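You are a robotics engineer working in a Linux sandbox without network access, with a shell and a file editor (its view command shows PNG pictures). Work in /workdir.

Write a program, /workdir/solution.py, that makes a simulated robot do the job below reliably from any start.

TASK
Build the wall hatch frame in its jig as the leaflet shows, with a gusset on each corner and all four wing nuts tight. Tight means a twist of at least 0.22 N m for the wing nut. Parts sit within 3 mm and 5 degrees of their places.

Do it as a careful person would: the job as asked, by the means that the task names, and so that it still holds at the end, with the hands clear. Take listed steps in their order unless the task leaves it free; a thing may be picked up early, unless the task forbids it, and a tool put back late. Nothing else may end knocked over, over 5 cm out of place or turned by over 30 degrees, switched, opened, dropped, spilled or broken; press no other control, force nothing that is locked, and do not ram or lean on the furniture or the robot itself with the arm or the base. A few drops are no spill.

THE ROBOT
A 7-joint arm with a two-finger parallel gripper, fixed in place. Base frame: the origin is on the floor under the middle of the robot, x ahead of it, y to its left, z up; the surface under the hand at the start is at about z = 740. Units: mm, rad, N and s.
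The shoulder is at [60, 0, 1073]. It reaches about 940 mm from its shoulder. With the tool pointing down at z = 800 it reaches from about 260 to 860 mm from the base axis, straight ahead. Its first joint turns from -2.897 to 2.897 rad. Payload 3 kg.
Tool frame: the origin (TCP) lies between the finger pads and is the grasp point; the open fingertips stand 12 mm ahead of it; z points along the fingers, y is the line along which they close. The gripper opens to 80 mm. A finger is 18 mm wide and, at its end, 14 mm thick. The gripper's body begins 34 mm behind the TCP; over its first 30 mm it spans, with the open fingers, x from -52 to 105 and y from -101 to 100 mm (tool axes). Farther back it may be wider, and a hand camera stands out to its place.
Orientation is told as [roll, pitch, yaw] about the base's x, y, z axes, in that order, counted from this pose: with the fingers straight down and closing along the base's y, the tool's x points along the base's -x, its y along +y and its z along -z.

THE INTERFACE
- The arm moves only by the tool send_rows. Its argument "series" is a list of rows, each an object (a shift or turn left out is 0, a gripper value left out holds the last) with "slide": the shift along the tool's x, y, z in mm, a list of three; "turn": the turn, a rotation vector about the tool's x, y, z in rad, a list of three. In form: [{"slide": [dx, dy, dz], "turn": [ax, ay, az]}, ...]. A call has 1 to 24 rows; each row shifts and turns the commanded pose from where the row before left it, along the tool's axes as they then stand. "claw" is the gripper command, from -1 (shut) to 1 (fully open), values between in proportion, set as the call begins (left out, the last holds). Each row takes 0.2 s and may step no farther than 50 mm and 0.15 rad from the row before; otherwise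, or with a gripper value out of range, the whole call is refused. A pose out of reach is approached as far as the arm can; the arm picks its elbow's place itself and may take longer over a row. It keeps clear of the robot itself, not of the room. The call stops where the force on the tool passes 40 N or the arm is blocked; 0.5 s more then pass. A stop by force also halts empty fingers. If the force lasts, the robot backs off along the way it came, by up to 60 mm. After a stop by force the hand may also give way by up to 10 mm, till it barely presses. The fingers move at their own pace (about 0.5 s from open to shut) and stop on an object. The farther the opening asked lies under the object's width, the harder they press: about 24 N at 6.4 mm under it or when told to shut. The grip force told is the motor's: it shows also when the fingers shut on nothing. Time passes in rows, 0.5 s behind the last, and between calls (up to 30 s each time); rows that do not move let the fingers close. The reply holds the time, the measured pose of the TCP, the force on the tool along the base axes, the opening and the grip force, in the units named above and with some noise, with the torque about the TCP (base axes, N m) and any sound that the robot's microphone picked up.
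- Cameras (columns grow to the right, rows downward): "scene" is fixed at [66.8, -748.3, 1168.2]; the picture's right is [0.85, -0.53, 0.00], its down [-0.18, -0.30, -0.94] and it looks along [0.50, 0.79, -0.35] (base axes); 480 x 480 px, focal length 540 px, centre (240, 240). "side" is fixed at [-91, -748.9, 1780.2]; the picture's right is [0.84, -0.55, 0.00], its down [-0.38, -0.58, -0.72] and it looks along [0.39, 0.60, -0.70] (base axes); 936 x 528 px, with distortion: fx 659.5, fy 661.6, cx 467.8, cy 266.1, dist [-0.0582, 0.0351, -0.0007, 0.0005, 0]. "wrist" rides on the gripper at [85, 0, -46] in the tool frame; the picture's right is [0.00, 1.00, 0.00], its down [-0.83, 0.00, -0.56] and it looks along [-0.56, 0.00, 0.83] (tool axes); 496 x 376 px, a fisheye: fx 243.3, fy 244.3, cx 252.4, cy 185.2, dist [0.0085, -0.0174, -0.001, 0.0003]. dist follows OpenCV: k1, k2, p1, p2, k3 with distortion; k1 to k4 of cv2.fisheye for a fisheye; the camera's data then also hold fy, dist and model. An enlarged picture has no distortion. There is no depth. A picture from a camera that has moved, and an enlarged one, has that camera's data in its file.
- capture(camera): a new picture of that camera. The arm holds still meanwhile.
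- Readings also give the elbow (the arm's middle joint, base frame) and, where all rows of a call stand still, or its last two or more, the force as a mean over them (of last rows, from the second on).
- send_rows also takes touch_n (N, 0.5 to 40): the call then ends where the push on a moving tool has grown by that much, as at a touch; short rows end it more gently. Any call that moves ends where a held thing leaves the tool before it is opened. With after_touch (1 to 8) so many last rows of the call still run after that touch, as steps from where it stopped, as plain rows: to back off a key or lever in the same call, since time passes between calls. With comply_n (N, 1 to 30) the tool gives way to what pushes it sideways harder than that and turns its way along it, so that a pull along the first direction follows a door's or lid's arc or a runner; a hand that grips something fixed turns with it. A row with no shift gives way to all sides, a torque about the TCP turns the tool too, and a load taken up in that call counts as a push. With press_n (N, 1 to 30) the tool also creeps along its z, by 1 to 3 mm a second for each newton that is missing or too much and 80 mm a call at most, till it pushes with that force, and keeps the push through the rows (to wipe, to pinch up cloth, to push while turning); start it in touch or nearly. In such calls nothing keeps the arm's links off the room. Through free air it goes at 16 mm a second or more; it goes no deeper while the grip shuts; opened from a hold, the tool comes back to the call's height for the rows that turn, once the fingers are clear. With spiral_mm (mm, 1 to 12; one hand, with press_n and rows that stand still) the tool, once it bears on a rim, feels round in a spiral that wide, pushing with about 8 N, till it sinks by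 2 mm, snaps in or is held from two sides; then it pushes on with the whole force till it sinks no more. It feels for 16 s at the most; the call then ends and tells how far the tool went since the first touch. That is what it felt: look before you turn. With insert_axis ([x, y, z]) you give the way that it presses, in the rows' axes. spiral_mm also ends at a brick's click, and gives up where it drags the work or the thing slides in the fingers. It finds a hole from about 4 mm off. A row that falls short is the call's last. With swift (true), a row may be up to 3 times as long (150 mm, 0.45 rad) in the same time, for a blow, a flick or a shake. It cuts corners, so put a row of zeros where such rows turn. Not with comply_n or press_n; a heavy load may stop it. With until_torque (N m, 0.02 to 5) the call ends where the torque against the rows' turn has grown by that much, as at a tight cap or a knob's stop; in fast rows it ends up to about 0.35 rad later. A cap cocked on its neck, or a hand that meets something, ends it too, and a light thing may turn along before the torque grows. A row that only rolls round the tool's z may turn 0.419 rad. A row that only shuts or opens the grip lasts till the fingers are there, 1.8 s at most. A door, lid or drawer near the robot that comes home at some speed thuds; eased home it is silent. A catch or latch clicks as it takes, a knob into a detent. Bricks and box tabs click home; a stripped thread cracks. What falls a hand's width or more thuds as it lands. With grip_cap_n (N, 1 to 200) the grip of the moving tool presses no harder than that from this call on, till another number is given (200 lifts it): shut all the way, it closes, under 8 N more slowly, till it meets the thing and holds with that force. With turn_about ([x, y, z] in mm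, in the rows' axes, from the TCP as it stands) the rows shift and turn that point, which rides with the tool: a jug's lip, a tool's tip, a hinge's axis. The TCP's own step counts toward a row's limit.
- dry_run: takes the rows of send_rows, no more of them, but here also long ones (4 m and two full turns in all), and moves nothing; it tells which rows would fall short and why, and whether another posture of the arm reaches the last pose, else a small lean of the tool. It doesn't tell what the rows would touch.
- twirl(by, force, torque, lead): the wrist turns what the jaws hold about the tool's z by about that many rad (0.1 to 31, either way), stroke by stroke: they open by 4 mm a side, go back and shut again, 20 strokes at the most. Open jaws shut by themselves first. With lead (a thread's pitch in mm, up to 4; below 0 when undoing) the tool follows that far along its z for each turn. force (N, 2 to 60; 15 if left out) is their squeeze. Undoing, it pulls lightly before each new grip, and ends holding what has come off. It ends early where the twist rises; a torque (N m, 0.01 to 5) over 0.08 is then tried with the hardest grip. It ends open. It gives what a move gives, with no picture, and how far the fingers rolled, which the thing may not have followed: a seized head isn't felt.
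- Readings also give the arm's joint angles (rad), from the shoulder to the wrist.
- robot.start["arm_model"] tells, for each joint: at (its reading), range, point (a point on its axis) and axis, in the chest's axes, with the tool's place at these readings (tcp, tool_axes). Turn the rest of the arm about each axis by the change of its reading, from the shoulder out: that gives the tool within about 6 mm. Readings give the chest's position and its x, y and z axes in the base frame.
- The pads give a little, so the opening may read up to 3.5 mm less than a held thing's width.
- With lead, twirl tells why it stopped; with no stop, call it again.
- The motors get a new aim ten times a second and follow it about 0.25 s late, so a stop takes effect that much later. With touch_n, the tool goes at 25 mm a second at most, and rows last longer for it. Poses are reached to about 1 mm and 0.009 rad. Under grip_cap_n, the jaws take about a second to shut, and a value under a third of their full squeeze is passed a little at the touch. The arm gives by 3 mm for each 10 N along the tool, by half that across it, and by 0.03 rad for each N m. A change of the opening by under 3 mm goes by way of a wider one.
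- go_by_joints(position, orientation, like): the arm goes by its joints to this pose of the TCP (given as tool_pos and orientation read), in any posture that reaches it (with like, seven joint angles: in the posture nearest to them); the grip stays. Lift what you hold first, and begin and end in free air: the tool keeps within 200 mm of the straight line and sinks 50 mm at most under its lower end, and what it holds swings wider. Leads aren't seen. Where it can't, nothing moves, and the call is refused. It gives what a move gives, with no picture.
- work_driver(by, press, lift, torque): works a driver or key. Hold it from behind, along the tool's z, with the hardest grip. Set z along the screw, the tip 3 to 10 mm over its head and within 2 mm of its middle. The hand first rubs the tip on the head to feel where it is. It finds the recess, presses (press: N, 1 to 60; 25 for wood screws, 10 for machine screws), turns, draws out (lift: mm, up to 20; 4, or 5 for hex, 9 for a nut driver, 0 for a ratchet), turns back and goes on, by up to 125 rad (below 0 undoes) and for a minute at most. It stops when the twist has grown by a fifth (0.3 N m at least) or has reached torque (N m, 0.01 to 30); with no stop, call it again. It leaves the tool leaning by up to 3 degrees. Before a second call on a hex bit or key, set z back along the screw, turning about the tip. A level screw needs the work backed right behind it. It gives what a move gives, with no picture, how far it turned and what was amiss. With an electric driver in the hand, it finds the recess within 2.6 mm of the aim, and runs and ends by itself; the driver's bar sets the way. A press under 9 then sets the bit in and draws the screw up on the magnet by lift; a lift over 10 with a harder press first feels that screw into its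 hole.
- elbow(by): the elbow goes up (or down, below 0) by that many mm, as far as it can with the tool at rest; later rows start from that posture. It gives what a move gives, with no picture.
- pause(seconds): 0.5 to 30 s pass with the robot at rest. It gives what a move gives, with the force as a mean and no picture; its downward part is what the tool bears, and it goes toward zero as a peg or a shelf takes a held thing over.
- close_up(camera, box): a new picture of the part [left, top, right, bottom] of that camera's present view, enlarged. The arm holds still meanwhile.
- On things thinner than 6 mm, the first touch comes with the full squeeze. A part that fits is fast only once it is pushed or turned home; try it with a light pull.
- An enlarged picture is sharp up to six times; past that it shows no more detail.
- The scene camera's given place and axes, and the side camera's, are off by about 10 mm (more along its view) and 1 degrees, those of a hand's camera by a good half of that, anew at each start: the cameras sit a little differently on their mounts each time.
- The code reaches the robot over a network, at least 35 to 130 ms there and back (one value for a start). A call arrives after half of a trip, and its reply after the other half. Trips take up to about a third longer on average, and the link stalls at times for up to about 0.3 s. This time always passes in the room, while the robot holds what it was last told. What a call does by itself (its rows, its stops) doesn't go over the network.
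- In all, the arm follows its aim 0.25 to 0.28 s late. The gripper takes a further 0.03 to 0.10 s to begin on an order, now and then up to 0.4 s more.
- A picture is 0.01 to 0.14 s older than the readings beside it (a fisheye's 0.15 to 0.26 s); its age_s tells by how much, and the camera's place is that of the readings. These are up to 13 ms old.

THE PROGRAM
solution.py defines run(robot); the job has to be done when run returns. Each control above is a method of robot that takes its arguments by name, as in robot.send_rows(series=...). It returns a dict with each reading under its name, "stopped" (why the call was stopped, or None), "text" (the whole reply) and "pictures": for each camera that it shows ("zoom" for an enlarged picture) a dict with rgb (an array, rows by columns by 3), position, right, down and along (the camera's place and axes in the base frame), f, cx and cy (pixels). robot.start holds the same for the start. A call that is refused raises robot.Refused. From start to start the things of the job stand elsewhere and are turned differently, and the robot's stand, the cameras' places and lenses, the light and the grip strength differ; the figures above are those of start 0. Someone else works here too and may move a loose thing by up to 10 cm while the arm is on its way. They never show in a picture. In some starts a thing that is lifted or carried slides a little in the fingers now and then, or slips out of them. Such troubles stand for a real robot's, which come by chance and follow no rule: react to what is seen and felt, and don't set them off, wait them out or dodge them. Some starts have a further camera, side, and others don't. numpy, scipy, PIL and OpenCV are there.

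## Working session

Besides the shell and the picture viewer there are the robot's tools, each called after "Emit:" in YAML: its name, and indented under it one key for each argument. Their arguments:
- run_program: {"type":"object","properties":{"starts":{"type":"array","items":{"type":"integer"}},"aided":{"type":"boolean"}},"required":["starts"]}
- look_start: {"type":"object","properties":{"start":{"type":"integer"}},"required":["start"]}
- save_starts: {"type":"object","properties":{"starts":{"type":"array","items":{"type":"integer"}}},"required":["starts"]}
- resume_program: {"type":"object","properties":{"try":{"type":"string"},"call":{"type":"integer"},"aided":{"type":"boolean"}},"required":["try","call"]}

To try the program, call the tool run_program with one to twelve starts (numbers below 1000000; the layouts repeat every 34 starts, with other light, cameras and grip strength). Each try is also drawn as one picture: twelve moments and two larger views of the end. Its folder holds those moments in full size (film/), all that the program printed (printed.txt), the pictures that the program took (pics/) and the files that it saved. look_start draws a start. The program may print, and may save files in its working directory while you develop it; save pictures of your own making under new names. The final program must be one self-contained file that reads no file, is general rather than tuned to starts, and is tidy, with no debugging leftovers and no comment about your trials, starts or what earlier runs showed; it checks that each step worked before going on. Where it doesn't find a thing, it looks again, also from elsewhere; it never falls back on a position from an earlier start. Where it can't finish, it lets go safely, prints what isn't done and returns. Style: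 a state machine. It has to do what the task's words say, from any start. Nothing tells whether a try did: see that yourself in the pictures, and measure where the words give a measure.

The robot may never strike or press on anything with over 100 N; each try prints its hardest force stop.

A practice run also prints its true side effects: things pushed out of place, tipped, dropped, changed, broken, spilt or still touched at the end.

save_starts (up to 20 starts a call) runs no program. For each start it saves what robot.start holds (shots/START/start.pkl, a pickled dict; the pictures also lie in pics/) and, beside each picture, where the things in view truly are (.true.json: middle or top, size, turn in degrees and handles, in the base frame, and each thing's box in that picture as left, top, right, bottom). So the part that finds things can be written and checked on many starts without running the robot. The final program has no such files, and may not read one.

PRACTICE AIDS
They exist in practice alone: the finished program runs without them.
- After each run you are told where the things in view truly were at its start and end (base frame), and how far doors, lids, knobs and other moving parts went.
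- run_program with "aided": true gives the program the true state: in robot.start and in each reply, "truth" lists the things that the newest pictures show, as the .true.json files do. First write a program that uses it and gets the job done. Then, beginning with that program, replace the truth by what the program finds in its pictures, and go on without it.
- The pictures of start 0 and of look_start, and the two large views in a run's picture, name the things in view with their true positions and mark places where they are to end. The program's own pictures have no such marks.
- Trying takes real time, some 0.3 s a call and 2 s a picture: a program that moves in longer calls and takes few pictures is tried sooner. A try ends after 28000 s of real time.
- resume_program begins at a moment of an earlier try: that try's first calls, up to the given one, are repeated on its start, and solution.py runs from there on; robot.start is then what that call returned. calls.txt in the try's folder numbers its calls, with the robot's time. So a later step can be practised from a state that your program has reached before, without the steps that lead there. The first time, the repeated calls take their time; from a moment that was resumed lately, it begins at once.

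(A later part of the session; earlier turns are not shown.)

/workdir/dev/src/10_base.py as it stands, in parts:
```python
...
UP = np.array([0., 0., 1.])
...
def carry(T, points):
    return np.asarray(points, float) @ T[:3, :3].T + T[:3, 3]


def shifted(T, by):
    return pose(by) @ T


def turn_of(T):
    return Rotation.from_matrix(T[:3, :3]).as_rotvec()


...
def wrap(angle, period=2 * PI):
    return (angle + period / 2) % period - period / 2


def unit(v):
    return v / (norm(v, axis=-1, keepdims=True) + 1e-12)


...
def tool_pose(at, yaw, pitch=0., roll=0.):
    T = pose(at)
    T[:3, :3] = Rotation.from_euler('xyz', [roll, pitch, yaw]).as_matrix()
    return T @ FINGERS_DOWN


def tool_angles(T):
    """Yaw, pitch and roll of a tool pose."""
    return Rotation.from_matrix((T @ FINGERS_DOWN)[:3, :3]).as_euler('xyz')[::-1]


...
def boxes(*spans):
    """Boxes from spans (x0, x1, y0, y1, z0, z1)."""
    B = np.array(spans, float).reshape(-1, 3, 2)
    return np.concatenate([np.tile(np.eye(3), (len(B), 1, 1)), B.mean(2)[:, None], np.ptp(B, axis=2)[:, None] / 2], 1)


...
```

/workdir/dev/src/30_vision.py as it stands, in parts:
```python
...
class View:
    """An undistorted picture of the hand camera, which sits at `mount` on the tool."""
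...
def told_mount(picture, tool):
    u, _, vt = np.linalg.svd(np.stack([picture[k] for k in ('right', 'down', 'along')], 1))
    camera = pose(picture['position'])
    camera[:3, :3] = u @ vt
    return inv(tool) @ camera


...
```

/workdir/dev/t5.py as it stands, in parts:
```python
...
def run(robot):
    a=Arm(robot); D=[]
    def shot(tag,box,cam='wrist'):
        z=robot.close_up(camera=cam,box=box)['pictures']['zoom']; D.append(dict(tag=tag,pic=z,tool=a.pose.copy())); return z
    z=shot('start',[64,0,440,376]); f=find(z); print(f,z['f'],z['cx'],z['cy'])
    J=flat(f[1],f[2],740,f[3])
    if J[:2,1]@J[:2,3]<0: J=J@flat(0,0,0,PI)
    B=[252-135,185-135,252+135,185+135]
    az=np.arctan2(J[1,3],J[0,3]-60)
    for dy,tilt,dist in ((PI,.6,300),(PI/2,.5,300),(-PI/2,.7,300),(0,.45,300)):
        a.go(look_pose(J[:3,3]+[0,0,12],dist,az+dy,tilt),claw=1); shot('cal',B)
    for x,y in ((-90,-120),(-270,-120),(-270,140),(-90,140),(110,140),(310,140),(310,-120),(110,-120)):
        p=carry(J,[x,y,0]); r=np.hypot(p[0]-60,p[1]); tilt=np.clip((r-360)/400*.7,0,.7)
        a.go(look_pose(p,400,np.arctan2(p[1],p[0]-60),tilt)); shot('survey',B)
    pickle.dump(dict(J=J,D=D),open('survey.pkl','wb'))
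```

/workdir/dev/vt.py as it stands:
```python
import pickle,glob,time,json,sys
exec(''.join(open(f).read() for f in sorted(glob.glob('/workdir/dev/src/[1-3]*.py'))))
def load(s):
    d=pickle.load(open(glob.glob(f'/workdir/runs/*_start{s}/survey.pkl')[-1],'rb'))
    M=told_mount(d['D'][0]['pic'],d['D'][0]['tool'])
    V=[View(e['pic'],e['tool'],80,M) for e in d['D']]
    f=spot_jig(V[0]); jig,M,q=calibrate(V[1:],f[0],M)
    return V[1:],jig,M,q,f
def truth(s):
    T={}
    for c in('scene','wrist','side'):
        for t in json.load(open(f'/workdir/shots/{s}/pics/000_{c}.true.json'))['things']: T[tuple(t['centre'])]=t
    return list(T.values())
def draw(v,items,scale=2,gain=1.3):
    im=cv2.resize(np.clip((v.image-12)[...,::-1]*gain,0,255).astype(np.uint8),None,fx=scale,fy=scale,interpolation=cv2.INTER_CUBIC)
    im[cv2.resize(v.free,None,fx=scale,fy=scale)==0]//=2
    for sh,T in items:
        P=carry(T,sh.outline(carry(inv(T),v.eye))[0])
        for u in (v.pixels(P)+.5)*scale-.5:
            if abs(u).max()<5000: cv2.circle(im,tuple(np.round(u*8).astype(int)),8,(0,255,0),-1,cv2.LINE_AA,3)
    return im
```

```bash
cd /workdir/dev; cat > src/25_hand.py <<'E'


def finger_boxes(width):
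    """The fingers in the tool frame; they grow thicker toward the hand."""
    steps = (9, 14, -6, 12), (9, 18, -12, -6), (10.5, 22, -18, -12), (10.5, 26, -34, -18)
    return boxes(*[(-x, x, *sorted((s * width / 2, s * (width / 2 + thick))), z0, z1)
                   for s in SIGNS for x, thick, z0, z1 in steps])


HAND_BODY = boxes((-22, 22, -93, 93, -42, -34), (-32, 32, -101, 101, -100, -40), (-53, -28, -35, 35, -100, -45),
                  (28, 111, -18, 18, -100, -38), (-60, 60, -60, 60, -290, -100))
E
cat > src/40_arm.py <<'E'


# ---------------------------------------------------------------- the arm

SHOULDER = np.array([60., 0., 1073.])
UPPER_ARM, FOREARM, FOREARM_BEND, WRIST_OFFSET, WRIST_TO_TCP = 326.6, 392.8, 0.2116, 88., 207.
ROLL_MIDDLE, ROLL_HALF_RANGE = 0.785, 2.86             # of the tool's yaw, counted from the way the arm points


def bearing(point):
    return np.arctan2(point[1] - SHOULDER[1], point[0] - SHOULDER[0])


def wrist_yaw(T):
    """The tool's yaw, unwound so that the last joint stays within its range."""
    middle = bearing(T[:3, 3]) + ROLL_MIDDLE
    return middle + wrap(tool_angles(T)[0] - middle)


def strain(T):
    """How hard the tool pose is to reach with the elbow up: 0 if easy, 1 or more if not at all."""
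    hub, z = T[:3, 3] - WRIST_TO_TCP * T[:3, 2] - SHOULDER, T[:3, 2]
    out = unit(hub * (1, 1, 0))
    offset = unit(out - z * (out @ z))
    for _ in range(4):
        wrist = hub - WRIST_OFFSET * offset
        stretch, ahead = norm(wrist), unit(wrist * (1, 1, 0))
        cosine = (FOREARM ** 2 + stretch ** 2 - UPPER_ARM ** 2) / (2 * FOREARM * stretch)
        slope = np.arcsin(wrist[2] / stretch) - np.arccos(min(cosine, 1)) - FOREARM_BEND
        forearm = ahead * np.cos(slope) + UP * np.sin(slope)
        offset = unit(forearm - z * (forearm @ z))
    bend = np.arccos(forearm @ z) * np.sign(offset @ out - 0.3)
    roll = abs(wrap(np.arctan2(-offset @ T[:3, 1], -offset @ T[:3, 0]) - ROLL_MIDDLE))
    return max(0, (stretch - 690) / 23, (270 - stretch) / 40, (0.2 - bend) / 0.15, (roll - ROLL_HALF_RANGE + 0.5) / 0.3)


class Arm:
    def __init__(self, robot):
        self.robot = robot
        self.read(robot.start)
        self.mount = told_mount(robot.start['pictures']['wrist'], self.pose)

    def read(self, reply):
        self.pose = tool_pose(reply['tool_pos'], *reply['orientation'][::-1])
        self.force, self.torque = np.array(reply['contact_force']), np.array(reply['wrist_torque'])
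        self.width, self.joints = reply['width'], reply['joint angles']
        return reply['stopped']

    def rows(self, rows, **options):
        """Sends the rows; gives why they were stopped, or None."""
        for first in range(0, len(rows), 24):
            stopped = self.read(self.robot.send_rows(series=rows[first:first + 24], **options))
            if stopped:
                return stopped

    def move(self, *goals, step=45., rest=2, wait=0, **options):
        """Straight from goal to goal, easing in and out of each."""
        path = [self.pose] * (1 + wait)
        for goal in goals:
            path += between(path[-1], goal, step)
        path += [path[-1]] * rest
        return self.rows([row(inv(a) @ b) for a, b in zip(path, path[1:])], **options)

    def settle(self, goal, within=0.45, tries=4, **options):
        """Moves to the goal and corrects what is missed."""
        for _ in range(tries):
            stopped = self.move(goal, step=20, **options)
            miss = inv(goal) @ self.pose
            if stopped or max(norm(miss[:2, 3]), 100 * abs(turn_of(miss)[2])) < within:
                return stopped

    def grip(self, width):
        self.rows([row(np.eye(4))] * 3, claw=claw_for(width))

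    def look(self, half=135, at=None):
        """An enlarged picture of the hand camera, round its middle or round a point."""
        picture = self.robot.start['pictures']['wrist']
        middle = np.array([picture['cx'], picture['cy']])
        if at is not None:
            way = unit(carry(inv(self.pose @ self.mount), at))
            middle += picture['f'] * np.arccos(way[2]) * unit(way[:2])
        middle = np.clip(middle, half, np.array(picture['rgb'].shape[1::-1]) - half)
        box = [int(round(v)) for v in (*(middle - half), *(middle + half))]
        return View(self.robot.close_up(camera='wrist', box=box)['pictures']['zoom'], self.pose, self.width, self.mount)


def claw_for(width):
    return float(np.clip(width / 40 - 1, -1, 1))


def row(T):
    return {'slide': T[:3, 3].tolist(), 'turn': turn_of(T).tolist()}


def between(A, B, step):
    """Tool poses that lead from A to B, with half steps at both ends."""
    a, b = (np.r_[T[:3, 3], wrist_yaw(T), tool_angles(T)[1:]] for T in (A, B))
    n = int(max(norm(b[:3] - a[:3]) / step, (abs(b[3] - a[3]) + norm(b[4:] - a[4:])) / 0.14)) + 1
    shares = np.r_[np.arange(0.5, n), n] / n if n > 1 else [1]
    return [tool_pose(v[:3], *v[3:]) for v in (a + (b - a) * share for share in shares)]


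def looking_at(point, distance, yaw, tilt, mount):
    """The tool pose whose camera looks at the point, tilted from straight down toward the yaw."""
    T = tool_pose((0, 0, 0), yaw, np.arccos(mount[2, 2]) - tilt)
    camera = T @ mount
    return shifted(T, point - distance * camera[:3, 2] - camera[:3, 3])
E
cat > a4.py <<'E'
from vt import *
exec(open('src/40_arm.py').read())
for p,yaw,pi in (((580,0,770),0,0),((580,0,770),0,-.3),((850,0,770),0,0),((900,0,770),0,-.5),((580,0,770),3.3,0),((580,0,770),-1.8,0),((580,0,770),1.57,.5),((350,0,770),0,0),((300,0,1000),0,0),((750,0,770),1.57,.5)):
    T=tool_pose(p,yaw,pi); print(p,yaw,pi,T[:3,2].round(2),round(strain(T),2))
E
python3 a4.py
```

```text
(580, 0, 770) 0 0 [ 0.  0. -1.] 0
(580, 0, 770) 0 -0.3 [ 0.3   0.   -0.96] 0
(850, 0, 770) 0 0 [ 0.  0. -1.] 0.81
(900, 0, 770) 0 -0.5 [ 0.48  0.   -0.88] 0
(580, 0, 770) 3.3 0 [ 0.  0. -1.] 0.52
(580, 0, 770) -1.8 0 [ 0.  0. -1.] 0.75
(580, 0, 770) 1.57 0.5 [-0.   -0.48 -0.88] 0
(350, 0, 770) 0 0 [ 0.  0. -1.] 0
(300, 0, 1000) 0 0 [ 0.  0. -1.] 1.68
(750, 0, 770) 1.57 0.5 [-0.   -0.48 -0.88] 0
```

```bash
cd /workdir/dev; sed -i 's/(270 - stretch) \/ 40/(250 - stretch) \/ 35/' src/40_arm.py; sed -i "s/^        print('go'.*$//; s/; print(f,z\['f'\],z\['cx'\],z\['cy'\])//" t5.py; cat src/10_base.py t5.py > ../solution.py
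```

```text
(no output)
```

Emit:
run_program:
  starts: [6,7,8,9,10,11,12,13,14,15,16]

```text
start 6: the program ran to its end; ended at 36 s after 27 calls; force stops 0; side effects: none; picture: runs/010_start6/film.png
truly, at the start (base frame, mm): notched rail middle [585.0, 153.0, 768.0], turned 6.0 degrees; drilled end stud middle [685.0, 255.0, 759.0], turned -6.0 degrees; grooved inner stud middle [570.0, -247.0, 759.0], turned 11.0 degrees; notched rail middle [555.0, 202.0, 768.0], turned 0.0 degrees; drilled end stud middle [562.0, 326.0, 759.0], turned 5.0 degrees; grooved inner stud middle [549.0, -303.0, 759.0], turned 0.0 degrees; short blocking piece middle [525.0, -347.0, 753.0], turned 1.0 degrees; short blocking piece middle [449.0, -106.0, 753.0], turned -89.0 degrees; short blocking piece middle [764.0, -364.0, 753.0], turned -111.0 degrees; short blocking piece middle [544.0, -427.0, 753.0], turned -48.0 degrees; short blocking piece middle [626.0, -384.0, 753.0], turned 90.0 degrees; corner gusset middle [421.0, 74.0, 746.0], turned 153.0 degrees; corner gusset middle [424.0, -2.0, 746.0], turned -93.0 degrees; corner gusset middle [385.0, -77.0, 746.0], turned -83.0 degrees; corner gusset middle [380.0, -212.0, 746.0], turned 118.0 degrees; wing nut middle [404.0, 247.0, 749.0], turned -119.0 degrees
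truly, at the end (base frame, mm): notched rail middle [585.0, 153.0, 768.0], turned 6.0 degrees; drilled end stud middle [685.0, 255.0, 759.0], turned -6.0 degrees; grooved inner stud middle [570.0, -247.0, 759.0], turned 11.0 degrees; notched rail middle [555.0, 202.0, 768.0], turned 0.0 degrees; drilled end stud middle [562.0, 326.0, 759.0], turned 5.0 degrees; grooved inner stud middle [549.0, -303.0, 759.0], turned 0.0 degrees; short blocking piece middle [525.0, -347.0, 753.0], turned 1.0 degrees; short blocking piece middle [449.0, -106.0, 753.0], turned -89.0 degrees; short blocking piece middle [764.0, -364.0, 753.0], turned -111.0 degrees; short blocking piece middle [544.0, -427.0, 753.0], turned -48.0 degrees; short blocking piece middle [626.0, -384.0, 753.0], turned 90.0 degrees; corner gusset middle [421.0, 74.0, 746.0], turned 153.0 degrees; corner gusset middle [424.0, -2.0, 746.0], turned -93.0 degrees; corner gusset middle [385.0, -77.0, 746.0], turned -83.0 degrees; corner gusset middle [380.0, -212.0, 746.0], turned 118.0 degrees; wing nut middle [404.0, 247.0, 749.0], turned -119.0 degrees

start 7: the program ran to its end; ended at 37 s after 27 calls; force stops 0; side effects: none; picture: runs/010_start7/film.png
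truly, at the start (base frame, mm): notched rail middle [290.0, 574.0, 768.0], turned 45.0 degrees; drilled end stud middle [205.0, 636.0, 759.0], turned 45.0 degrees; grooved inner stud middle [577.0, 316.0, 759.0], turned 48.0 degrees; notched rail middle [247.0, 603.0, 768.0], turned 40.0 degrees; drilled end stud middle [151.0, 644.0, 759.0], turned 40.0 degrees; grooved inner stud middle [586.0, 211.0, 759.0], turned -141.0 degrees; short blocking piece middle [725.0, 208.0, 753.0], turned 10.0 degrees; short blocking piece middle [579.0, 91.0, 753.0], turned 61.0 degrees; short blocking piece middle [823.0, 298.0, 753.0], turned -85.0 degrees; short blocking piece middle [497.0, 15.0, 753.0], turned 123.0 degrees; short blocking piece middle [642.0, 143.0, 753.0], turned -27.0 degrees; corner gusset middle [31.0, 527.0, 746.0], turned 97.0 degrees; corner gusset middle [163.0, 414.0, 746.0], turned 44.0 degrees; corner gusset middle [270.0, 309.0, 746.0], turned 47.0 degrees; corner gusset middle [341.0, 233.0, 746.0], turned 164.0 degrees; wing nut middle [198.0, 287.0, 749.0], turned 124.0 degrees
truly, at the end (base frame, mm): notched rail middle [290.0, 574.0, 768.0], turned 45.0 degrees; drilled end stud middle [205.0, 636.0, 759.0], turned 45.0 degrees; grooved inner stud middle [577.0, 316.0, 759.0], turned 48.0 degrees; notched rail middle [247.0, 603.0, 768.0], turned 40.0 degrees; drilled end stud middle [151.0, 644.0, 759.0], turned 40.0 degrees; grooved inner stud middle [586.0, 211.0, 759.0], turned -141.0 degrees; short blocking piece middle [725.0, 208.0, 753.0], turned 10.0 degrees; short blocking piece middle [579.0, 91.0, 753.0], turned 61.0 degrees; short blocking piece middle [823.0, 298.0, 753.0], turned -85.0 degrees; short blocking piece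 middle [497.0, 15.0, 753.0], turned 123.0 degrees; short blocking piece middle [642.0, 143.0, 753.0], turned -27.0 degrees; corner gusset middle [31.0, 527.0, 746.0], turned 97.0 degrees; corner gusset middle [163.0, 414.0, 746.0], turned 44.0 degrees; corner gusset middle [270.0, 309.0, 746.0], turned 47.0 degrees; corner gusset middle [341.0, 233.0, 746.0], turned 164.0 degrees; wing nut middle [198.0, 287.0, 749.0], turned 124.0 degrees

start 8: the program ran to its end; ended at 39 s after 28 calls; force stops 0; side effects: none; picture: runs/010_start8/film.png
truly, at the start (base frame, mm): notched rail middle [385.0, 667.0, 768.0], turned 39.0 degrees; drilled end stud middle [314.0, 749.0, 759.0], turned 42.0 degrees; grooved inner stud middle [700.0, 412.0, 759.0], turned 51.0 degrees; notched rail middle [333.0, 697.0, 768.0], turned 46.0 degrees; drilled end stud middle [311.0, 845.0, 759.0], turned 52.0 degrees; grooved inner stud middle [730.0, 367.0, 759.0], turned 49.0 degrees; short blocking piece middle [637.0, 111.0, 753.0], turned -26.0 degrees; short blocking piece middle [738.0, 294.0, 753.0], turned 34.0 degrees; short blocking piece middle [633.0, 267.0, 753.0], turned 116.0 degrees; short blocking piece middle [745.0, 226.0, 753.0], turned -135.0 degrees; short blocking piece middle [704.0, 539.0, 753.0], turned 136.0 degrees; corner gusset middle [279.0, 481.0, 746.0], turned 30.0 degrees; corner gusset middle [381.0, 402.0, 746.0], turned -42.0 degrees; corner gusset middle [453.0, 361.0, 746.0], turned -142.0 degrees; corner gusset middle [582.0, 223.0, 746.0], turned -134.0 degrees; wing nut middle [151.0, 613.0, 749.0], turned -97.0 degrees
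truly, at the end (base frame, mm): notched rail middle [385.0, 667.0, 768.0], turned 39.0 degrees; drilled end stud middle [314.0, 749.0, 759.0], turned 42.0 degrees; grooved inner stud middle [700.0, 412.0, 759.0], turned 51.0 degrees; notched rail middle [333.0, 697.0, 768.0], turned 46.0 degrees; drilled end stud middle [311.0, 845.0, 759.0], turned 52.0 degrees; grooved inner stud middle [730.0, 367.0, 759.0], turned 49.0 degrees; short blocking piece middle [637.0, 111.0, 753.0], turned -26.0 degrees; short blocking piece middle [738.0, 294.0, 753.0], turned 34.0 degrees; short blocking piece middle [633.0, 267.0, 753.0], turned 116.0 degrees; short blocking piece middle [745.0, 226.0, 753.0], turned -135.0 degrees; short blocking piece middle [704.0, 539.0, 753.0], turned 136.0 degrees; corner gusset middle [279.0, 481.0, 746.0], turned 30.0 degrees; corner gusset middle [381.0, 402.0, 746.0], turned -42.0 degrees; corner gusset middle [453.0, 361.0, 746.0], turned -142.0 degrees; corner gusset middle [582.0, 223.0, 746.0], turned -134.0 degrees; wing nut middle [151.0, 613.0, 749.0], turned -97.0 degrees

start 9: the program ran to its end; ended at 38 s after 27 calls; force stops 0; side effects: none; picture: runs/010_start9/film.png
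truly, at the start (base frame, mm): notched rail middle [211.0, 574.0, 768.0], turned 45.0 degrees; drilled end stud middle [227.0, 748.0, 759.0], turned -119.0 degrees; grooved inner stud middle [452.0, 262.0, 759.0], turned 40.0 degrees; notched rail middle [144.0, 571.0, 768.0], turned 45.0 degrees; drilled end stud middle [38.0, 662.0, 759.0], turned 49.0 degrees; grooved inner stud middle [548.0, 241.0, 759.0], turned 47.0 degrees; short blocking piece middle [476.0, 29.0, 753.0], turned -104.0 degrees; short blocking piece middle [566.0, 130.0, 753.0], turned 126.0 degrees; short blocking piece middle [830.0, 292.0, 753.0], turned 117.0 degrees; short blocking piece middle [632.0, 265.0, 753.0], turned -129.0 degrees; short blocking piece middle [630.0, 186.0, 753.0], turned -147.0 degrees; corner gusset middle [113.0, 414.0, 746.0], turned -49.0 degrees; corner gusset middle [185.0, 299.0, 746.0], turned 147.0 degrees; corner gusset middle [274.0, 251.0, 746.0], turned -51.0 degrees; corner gusset middle [320.0, 167.0, 746.0], turned 150.0 degrees; wing nut middle [19.0, 405.0, 749.0], turned -25.0 degrees
truly, at the end (base frame, mm): notched rail middle [211.0, 574.0, 768.0], turned 45.0 degrees; drilled end stud middle [227.0, 748.0, 759.0], turned -119.0 degrees; grooved inner stud middle [452.0, 262.0, 759.0], turned 40.0 degrees; notched rail middle [144.0, 571.0, 768.0], turned 45.0 degrees; drilled end stud middle [38.0, 662.0, 759.0], turned 49.0 degrees; grooved inner stud middle [548.0, 241.0, 759.0], turned 47.0 degrees; short blocking piece middle [476.0, 29.0, 753.0], turned -104.0 degrees; short blocking piece middle [566.0, 130.0, 753.0], turned 126.0 degrees; short blocking piece middle [830.0, 292.0, 753.0], turned 117.0 degrees; short blocking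 piece middle [632.0, 265.0, 753.0], turned -129.0 degrees; short blocking piece middle [630.0, 186.0, 753.0], turned -147.0 degrees; corner gusset middle [113.0, 414.0, 746.0], turned -49.0 degrees; corner gusset middle [185.0, 299.0, 746.0], turned 147.0 degrees; corner gusset middle [274.0, 251.0, 746.0], turned -51.0 degrees; corner gusset middle [320.0, 167.0, 746.0], turned 150.0 degrees; wing nut middle [19.0, 405.0, 749.0], turned -25.0 degrees

start 10: the program ran to its end; ended at 36 s after 27 calls; force stops 0; side effects: none; picture: runs/010_start10/film.png
truly, at the start (base frame, mm): notched rail middle [505.0, 198.0, 768.0], turned 5.0 degrees; drilled end stud middle [629.0, 299.0, 759.0], turned -5.0 degrees; grooved inner stud middle [590.0, -198.0, 759.0], turned 7.0 degrees; notched rail middle [537.0, 253.0, 768.0], turned -1.0 degrees; drilled end stud middle [648.0, 372.0, 759.0], turned 3.0 degrees; grooved inner stud middle [810.0, -194.0, 759.0], turned 156.0 degrees; short blocking piece middle [394.0, -377.0, 753.0], turned 134.0 degrees; short blocking piece middle [535.0, -301.0, 753.0], turned -80.0 degrees; short blocking piece middle [720.0, -308.0, 753.0], turned -151.0 degrees; short blocking piece middle [500.0, -373.0, 753.0], turned 12.0 degrees; short blocking piece middle [816.0, -337.0, 753.0], turned -14.0 degrees; corner gusset middle [397.0, 119.0, 746.0], turned 157.0 degrees; corner gusset middle [425.0, 38.0, 746.0], turned -100.0 degrees; corner gusset middle [385.0, -54.0, 746.0], turned -106.0 degrees; corner gusset middle [423.0, -182.0, 746.0], turned -168.0 degrees; wing nut middle [432.0, 305.0, 749.0], turned -116.0 degrees
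truly, at the end (base frame, mm): notched rail middle [505.0, 198.0, 768.0], turned 5.0 degrees; drilled end stud middle [629.0, 299.0, 759.0], turned -5.0 degrees; grooved inner stud middle [590.0, -198.0, 759.0], turned 7.0 degrees; notched rail middle [537.0, 253.0, 768.0], turned -1.0 degrees; drilled end stud middle [648.0, 372.0, 759.0], turned 3.0 degrees; grooved inner stud middle [810.0, -194.0, 759.0], turned 156.0 degrees; short blocking piece middle [394.0, -377.0, 753.0], turned 134.0 degrees; short blocking piece middle [535.0, -301.0, 753.0], turned -80.0 degrees; short blocking piece middle [720.0, -308.0, 753.0], turned -151.0 degrees; short blocking piece middle [500.0, -373.0, 753.0], turned 12.0 degrees; short blocking piece middle [816.0, -337.0, 753.0], turned -14.0 degrees; corner gusset middle [397.0, 119.0, 746.0], turned 157.0 degrees; corner gusset middle [425.0, 38.0, 746.0], turned -100.0 degrees; corner gusset middle [385.0, -54.0, 746.0], turned -106.0 degrees; corner gusset middle [423.0, -182.0, 746.0], turned -168.0 degrees; wing nut middle [432.0, 305.0, 749.0], turned -116.0 degrees

start 11: the program ran to its end; ended at 31 s after 27 calls; force stops 0; side effects: none; picture: runs/010_start11/film.png
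truly, at the start (base frame, mm): notched rail middle [631.0, -274.0, 768.0], turned -44.0 degrees; drilled end stud middle [707.0, -205.0, 759.0], turned -45.0 degrees; grooved inner stud middle [354.0, -561.0, 759.0], turned -39.0 degrees; notched rail middle [644.0, -205.0, 768.0], turned -42.0 degrees; drilled end stud middle [775.0, -124.0, 759.0], turned 90.0 degrees; grooved inner stud middle [594.0, -516.0, 759.0], turned -133.0 degrees; short blocking piece middle [85.0, -551.0, 753.0], turned -83.0 degrees; short blocking piece middle [316.0, -696.0, 753.0], turned -62.0 degrees; short blocking piece middle [393.0, -690.0, 753.0], turned -61.0 degrees; short blocking piece middle [225.0, -651.0, 753.0], turned -60.0 degrees; short blocking piece middle [270.0, -584.0, 753.0], turned -52.0 degrees; corner gusset middle [423.0, -204.0, 746.0], turned -134.0 degrees; corner gusset middle [361.0, -257.0, 746.0], turned -144.0 degrees; corner gusset middle [333.0, -347.0, 746.0], turned -140.0 degrees; corner gusset middle [243.0, -389.0, 746.0], turned -91.0 degrees; wing nut middle [503.0, -135.0, 749.0], turned -149.0 degrees
truly, at the end (base frame, mm): notched rail middle [631.0, -274.0, 768.0], turned -44.0 degrees; drilled end stud middle [707.0, -205.0, 759.0], turned -45.0 degrees; grooved inner stud middle [354.0, -561.0, 759.0], turned -39.0 degrees; notched rail middle [644.0, -205.0, 768.0], turned -42.0 degrees; drilled end stud middle [775.0, -124.0, 759.0], turned 90.0 degrees; grooved inner stud middle [594.0, -516.0, 759.0], turned -133.0 degrees; short blocking piece middle [85.0, -551.0, 753.0], turned -83.0 degrees; short blocking piece middle [316.0, -696.0, 753.0], turned -62.0 degrees; short blocking piece middle [393.0, -690.0, 753.0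], turned -61.0 degrees; short blocking piece middle [225.0, -651.0, 753.0], turned -60.0 degrees; short blocking piece middle [270.0, -584.0, 753.0], turned -52.0 degrees; corner gusset middle [423.0, -204.0, 746.0], turned -134.0 degrees; corner gusset middle [361.0, -257.0, 746.0], turned -144.0 degrees; corner gusset middle [333.0, -347.0, 746.0], turned -140.0 degrees; corner gusset middle [243.0, -389.0, 746.0], turned -91.0 degrees; wing nut middle [503.0, -135.0, 749.0], turned -149.0 degrees

start 12: the program ran to its end; ended at 37 s after 27 calls; force stops 0; side effects: none; picture: runs/010_start12/film.png
truly, at the start (base frame, mm): notched rail middle [241.0, 590.0, 768.0], turned 49.0 degrees; drilled end stud middle [180.0, 675.0, 759.0], turned 43.0 degrees; grooved inner stud middle [555.0, 310.0, 759.0], turned 45.0 degrees; notched rail middle [261.0, 692.0, 768.0], turned 46.0 degrees; drilled end stud middle [170.0, 780.0, 759.0], turned 45.0 degrees; grooved inner stud middle [582.0, 271.0, 759.0], turned 44.0 degrees; short blocking piece middle [563.0, 193.0, 753.0], turned -125.0 degrees; short blocking piece middle [442.0, 159.0, 753.0], turned 146.0 degrees; short blocking piece middle [631.0, 140.0, 753.0], turned -56.0 degrees; short blocking piece middle [545.0, 98.0, 753.0], turned -123.0 degrees; short blocking piece middle [660.0, 271.0, 753.0], turned 40.0 degrees; corner gusset middle [129.0, 427.0, 746.0], turned -138.0 degrees; corner gusset middle [251.0, 356.0, 746.0], turned -59.0 degrees; corner gusset middle [283.0, 286.0, 746.0], turned -45.0 degrees; corner gusset middle [361.0, 238.0, 746.0], turned 97.0 degrees; wing nut middle [51.0, 500.0, 749.0], turned 21.0 degrees
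truly, at the end (base frame, mm): notched rail middle [241.0, 590.0, 768.0], turned 49.0 degrees; drilled end stud middle [180.0, 675.0, 759.0], turned 43.0 degrees; grooved inner stud middle [555.0, 310.0, 759.0], turned 45.0 degrees; notched rail middle [261.0, 692.0, 768.0], turned 46.0 degrees; drilled end stud middle [170.0, 780.0, 759.0], turned 45.0 degrees; grooved inner stud middle [582.0, 271.0, 759.0], turned 44.0 degrees; short blocking piece middle [563.0, 193.0, 753.0], turned -125.0 degrees; short blocking piece middle [442.0, 159.0, 753.0], turned 146.0 degrees; short blocking piece middle [631.0, 140.0, 753.0], turned -56.0 degrees; short blocking piece middle [545.0, 98.0, 753.0], turned -123.0 degrees; short blocking piece middle [660.0, 271.0, 753.0], turned 40.0 degrees; corner gusset middle [129.0, 427.0, 746.0], turned -138.0 degrees; corner gusset middle [251.0, 356.0, 746.0], turned -59.0 degrees; corner gusset middle [283.0, 286.0, 746.0], turned -45.0 degrees; corner gusset middle [361.0, 238.0, 746.0], turned 97.0 degrees; wing nut middle [51.0, 500.0, 749.0], turned 21.0 degrees

start 13: the program ran to its end; ended at 39 s after 27 calls; force stops 0; side effects: none; picture: runs/010_start13/film.png
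truly, at the start (base frame, mm): notched rail middle [229.0, 487.0, 768.0], turned 45.0 degrees; drilled end stud middle [168.0, 601.0, 759.0], turned 48.0 degrees; grooved inner stud middle [545.0, 270.0, 759.0], turned 53.0 degrees; notched rail middle [232.0, 579.0, 768.0], turned 51.0 degrees; drilled end stud middle [179.0, 674.0, 759.0], turned 48.0 degrees; grooved inner stud middle [591.0, 231.0, 759.0], turned 41.0 degrees; short blocking piece middle [569.0, 103.0, 753.0], turned 31.0 degrees; short blocking piece middle [640.0, 193.0, 753.0], turned -101.0 degrees; short blocking piece middle [741.0, 182.0, 753.0], turned -108.0 degrees; short blocking piece middle [580.0, 32.0, 753.0], turned 45.0 degrees; short blocking piece middle [759.0, 283.0, 753.0], turned 101.0 degrees; corner gusset middle [214.0, 387.0, 746.0], turned 149.0 degrees; corner gusset middle [92.0, 452.0, 746.0], turned 53.0 degrees; corner gusset middle [381.0, 204.0, 746.0], turned -2.0 degrees; corner gusset middle [306.0, 241.0, 746.0], turned -145.0 degrees; wing nut middle [142.0, 718.0, 749.0], turned 24.0 degrees
truly, at the end (base frame, mm): notched rail middle [229.0, 487.0, 768.0], turned 45.0 degrees; drilled end stud middle [168.0, 601.0, 759.0], turned 48.0 degrees; grooved inner stud middle [545.0, 270.0, 759.0], turned 53.0 degrees; notched rail middle [232.0, 579.0, 768.0], turned 51.0 degrees; drilled end stud middle [179.0, 674.0, 759.0], turned 48.0 degrees; grooved inner stud middle [591.0, 231.0, 759.0], turned 41.0 degrees; short blocking piece middle [569.0, 103.0, 753.0], turned 31.0 degrees; short blocking piece middle [640.0, 193.0, 753.0], turned -101.0 degrees; short blocking piece middle [741.0, 182.0, 753.0], turned -108.0 degrees; short blocking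 piece middle [580.0, 32.0, 753.0], turned 45.0 degrees; short blocking piece middle [759.0, 283.0, 753.0], turned 101.0 degrees; corner gusset middle [214.0, 387.0, 746.0], turned 149.0 degrees; corner gusset middle [92.0, 452.0, 746.0], turned 53.0 degrees; corner gusset middle [381.0, 204.0, 746.0], turned -2.0 degrees; corner gusset middle [306.0, 241.0, 746.0], turned -145.0 degrees; wing nut middle [142.0, 718.0, 749.0], turned 24.0 degrees

start 14: the program ran to its end; ended at 38 s after 27 calls; force stops 0; side effects: none; picture: runs/010_start14/film.png
truly, at the start (base frame, mm): notched rail middle [580.0, 296.0, 768.0], turned 0.0 degrees; drilled end stud middle [581.0, 414.0, 759.0], turned -3.0 degrees; grooved inner stud middle [614.0, -123.0, 759.0], turned 2.0 degrees; notched rail middle [633.0, 346.0, 768.0], turned 3.0 degrees; drilled end stud middle [640.0, 459.0, 759.0], turned 0.0 degrees; grooved inner stud middle [629.0, -167.0, 759.0], turned 4.0 degrees; short blocking piece middle [476.0, -204.0, 753.0], turned 35.0 degrees; short blocking piece middle [592.0, -211.0, 753.0], turned -3.0 degrees; short blocking piece middle [758.0, -228.0, 753.0], turned 30.0 degrees; short blocking piece middle [783.0, -8.0, 753.0], turned 97.0 degrees; short blocking piece middle [676.0, -264.0, 753.0], turned 61.0 degrees; corner gusset middle [429.0, 356.0, 746.0], turned 171.0 degrees; corner gusset middle [448.0, 134.0, 746.0], turned -84.0 degrees; corner gusset middle [442.0, 48.0, 746.0], turned -88.0 degrees; corner gusset middle [467.0, -63.0, 746.0], turned -81.0 degrees; wing nut middle [481.0, 235.0, 749.0], turned -173.0 degrees
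truly, at the end (base frame, mm): notched rail middle [580.0, 296.0, 768.0], turned 0.0 degrees; drilled end stud middle [581.0, 414.0, 759.0], turned -3.0 degrees; grooved inner stud middle [614.0, -123.0, 759.0], turned 2.0 degrees; notched rail middle [633.0, 346.0, 768.0], turned 3.0 degrees; drilled end stud middle [640.0, 459.0, 759.0], turned 0.0 degrees; grooved inner stud middle [629.0, -167.0, 759.0], turned 4.0 degrees; short blocking piece middle [476.0, -204.0, 753.0], turned 35.0 degrees; short blocking piece middle [592.0, -211.0, 753.0], turned -3.0 degrees; short blocking piece middle [758.0, -228.0, 753.0], turned 30.0 degrees; short blocking piece middle [783.0, -8.0, 753.0], turned 97.0 degrees; short blocking piece middle [676.0, -264.0, 753.0], turned 61.0 degrees; corner gusset middle [429.0, 356.0, 746.0], turned 171.0 degrees; corner gusset middle [448.0, 134.0, 746.0], turned -84.0 degrees; corner gusset middle [442.0, 48.0, 746.0], turned -88.0 degrees; corner gusset middle [467.0, -63.0, 746.0], turned -81.0 degrees; wing nut middle [481.0, 235.0, 749.0], turned -173.0 degrees

start 15: the program ran to its end; ended at 38 s after 27 calls; force stops 0; side effects: none; picture: runs/010_start15/film.png
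truly, at the start (base frame, mm): notched rail middle [341.0, 533.0, 768.0], turned 49.0 degrees; drilled end stud middle [363.0, 715.0, 759.0], turned 37.0 degrees; grooved inner stud middle [665.0, 310.0, 759.0], turned 56.0 degrees; notched rail middle [282.0, 545.0, 768.0], turned 47.0 degrees; drilled end stud middle [282.0, 728.0, 759.0], turned 44.0 degrees; grooved inner stud middle [677.0, 235.0, 759.0], turned 45.0 degrees; short blocking piece middle [550.0, 126.0, 753.0], turned -45.0 degrees; short blocking piece middle [673.0, 103.0, 753.0], turned 38.0 degrees; short blocking piece middle [725.0, 192.0, 753.0], turned 149.0 degrees; short blocking piece middle [768.0, 76.0, 753.0], turned 155.0 degrees; short blocking piece middle [578.0, 153.0, 753.0], turned 140.0 degrees; corner gusset middle [157.0, 568.0, 746.0], turned 46.0 degrees; corner gusset middle [290.0, 342.0, 746.0], turned -20.0 degrees; corner gusset middle [389.0, 287.0, 746.0], turned -113.0 degrees; corner gusset middle [455.0, 215.0, 746.0], turned 72.0 degrees; wing nut middle [251.0, 757.0, 749.0], turned -126.0 degrees
truly, at the end (base frame, mm): notched rail middle [341.0, 533.0, 768.0], turned 49.0 degrees; drilled end stud middle [363.0, 715.0, 759.0], turned 37.0 degrees; grooved inner stud middle [665.0, 310.0, 759.0], turned 56.0 degrees; notched rail middle [282.0, 545.0, 768.0], turned 47.0 degrees; drilled end stud middle [282.0, 728.0, 759.0], turned 44.0 degrees; grooved inner stud middle [677.0, 235.0, 759.0], turned 45.0 degrees; short blocking piece middle [550.0, 126.0, 753.0], turned -45.0 degrees; short blocking piece middle [673.0, 103.0, 753.0], turned 38.0 degrees; short blocking piece middle [725.0, 192.0, 753.0], turned 149.0 degrees; short blocking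 piece middle [768.0, 76.0, 753.0], turned 155.0 degrees; short blocking piece middle [578.0, 153.0, 753.0], turned 140.0 degrees; corner gusset middle [157.0, 568.0, 746.0], turned 46.0 degrees; corner gusset middle [290.0, 342.0, 746.0], turned -20.0 degrees; corner gusset middle [389.0, 287.0, 746.0], turned -113.0 degrees; corner gusset middle [455.0, 215.0, 746.0], turned 72.0 degrees; wing nut middle [251.0, 757.0, 749.0], turned -126.0 degrees

start 16: the program ran to its end; ended at 37 s after 27 calls; force stops 0; side effects: none; picture: runs/010_start16/film.png
truly, at the start (base frame, mm): notched rail middle [572.0, 306.0, 768.0], turned -1.0 degrees; drilled end stud middle [631.0, 393.0, 759.0], turned 0.0 degrees; grooved inner stud middle [735.0, -217.0, 759.0], turned -173.0 degrees; notched rail middle [576.0, 346.0, 768.0], turned -1.0 degrees; drilled end stud middle [663.0, 466.0, 759.0], turned -15.0 degrees; grooved inner stud middle [677.0, -105.0, 759.0], turned -148.0 degrees; short blocking piece middle [496.0, -151.0, 753.0], turned 83.0 degrees; short blocking piece middle [394.0, -282.0, 753.0], turned 130.0 degrees; short blocking piece middle [794.0, -298.0, 753.0], turned -162.0 degrees; short blocking piece middle [524.0, -277.0, 753.0], turned 179.0 degrees; short blocking piece middle [688.0, -287.0, 753.0], turned 11.0 degrees; corner gusset middle [391.0, 241.0, 746.0], turned 166.0 degrees; corner gusset middle [417.0, 150.0, 746.0], turned -34.0 degrees; corner gusset middle [431.0, 63.0, 746.0], turned 100.0 degrees; corner gusset middle [398.0, -93.0, 746.0], turned 162.0 degrees; wing nut middle [455.0, 408.0, 749.0], turned 151.0 degrees
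truly, at the end (base frame, mm): notched rail middle [572.0, 306.0, 768.0], turned -1.0 degrees; drilled end stud middle [631.0, 393.0, 759.0], turned 0.0 degrees; grooved inner stud middle [735.0, -217.0, 759.0], turned -173.0 degrees; notched rail middle [576.0, 346.0, 768.0], turned -1.0 degrees; drilled end stud middle [663.0, 466.0, 759.0], turned -15.0 degrees; grooved inner stud middle [677.0, -105.0, 759.0], turned -148.0 degrees; short blocking piece middle [496.0, -151.0, 753.0], turned 83.0 degrees; short blocking piece middle [394.0, -282.0, 753.0], turned 130.0 degrees; short blocking piece middle [794.0, -298.0, 753.0], turned -162.0 degrees; short blocking piece middle [524.0, -277.0, 753.0], turned 179.0 degrees; short blocking piece middle [688.0, -287.0, 753.0], turned 11.0 degrees; corner gusset middle [391.0, 241.0, 746.0], turned 166.0 degrees; corner gusset middle [417.0, 150.0, 746.0], turned -34.0 degrees; corner gusset middle [431.0, 63.0, 746.0], turned 100.0 degrees; corner gusset middle [398.0, -93.0, 746.0], turned 162.0 degrees; wing nut middle [455.0, 408.0, 749.0], turned 151.0 degrees
```

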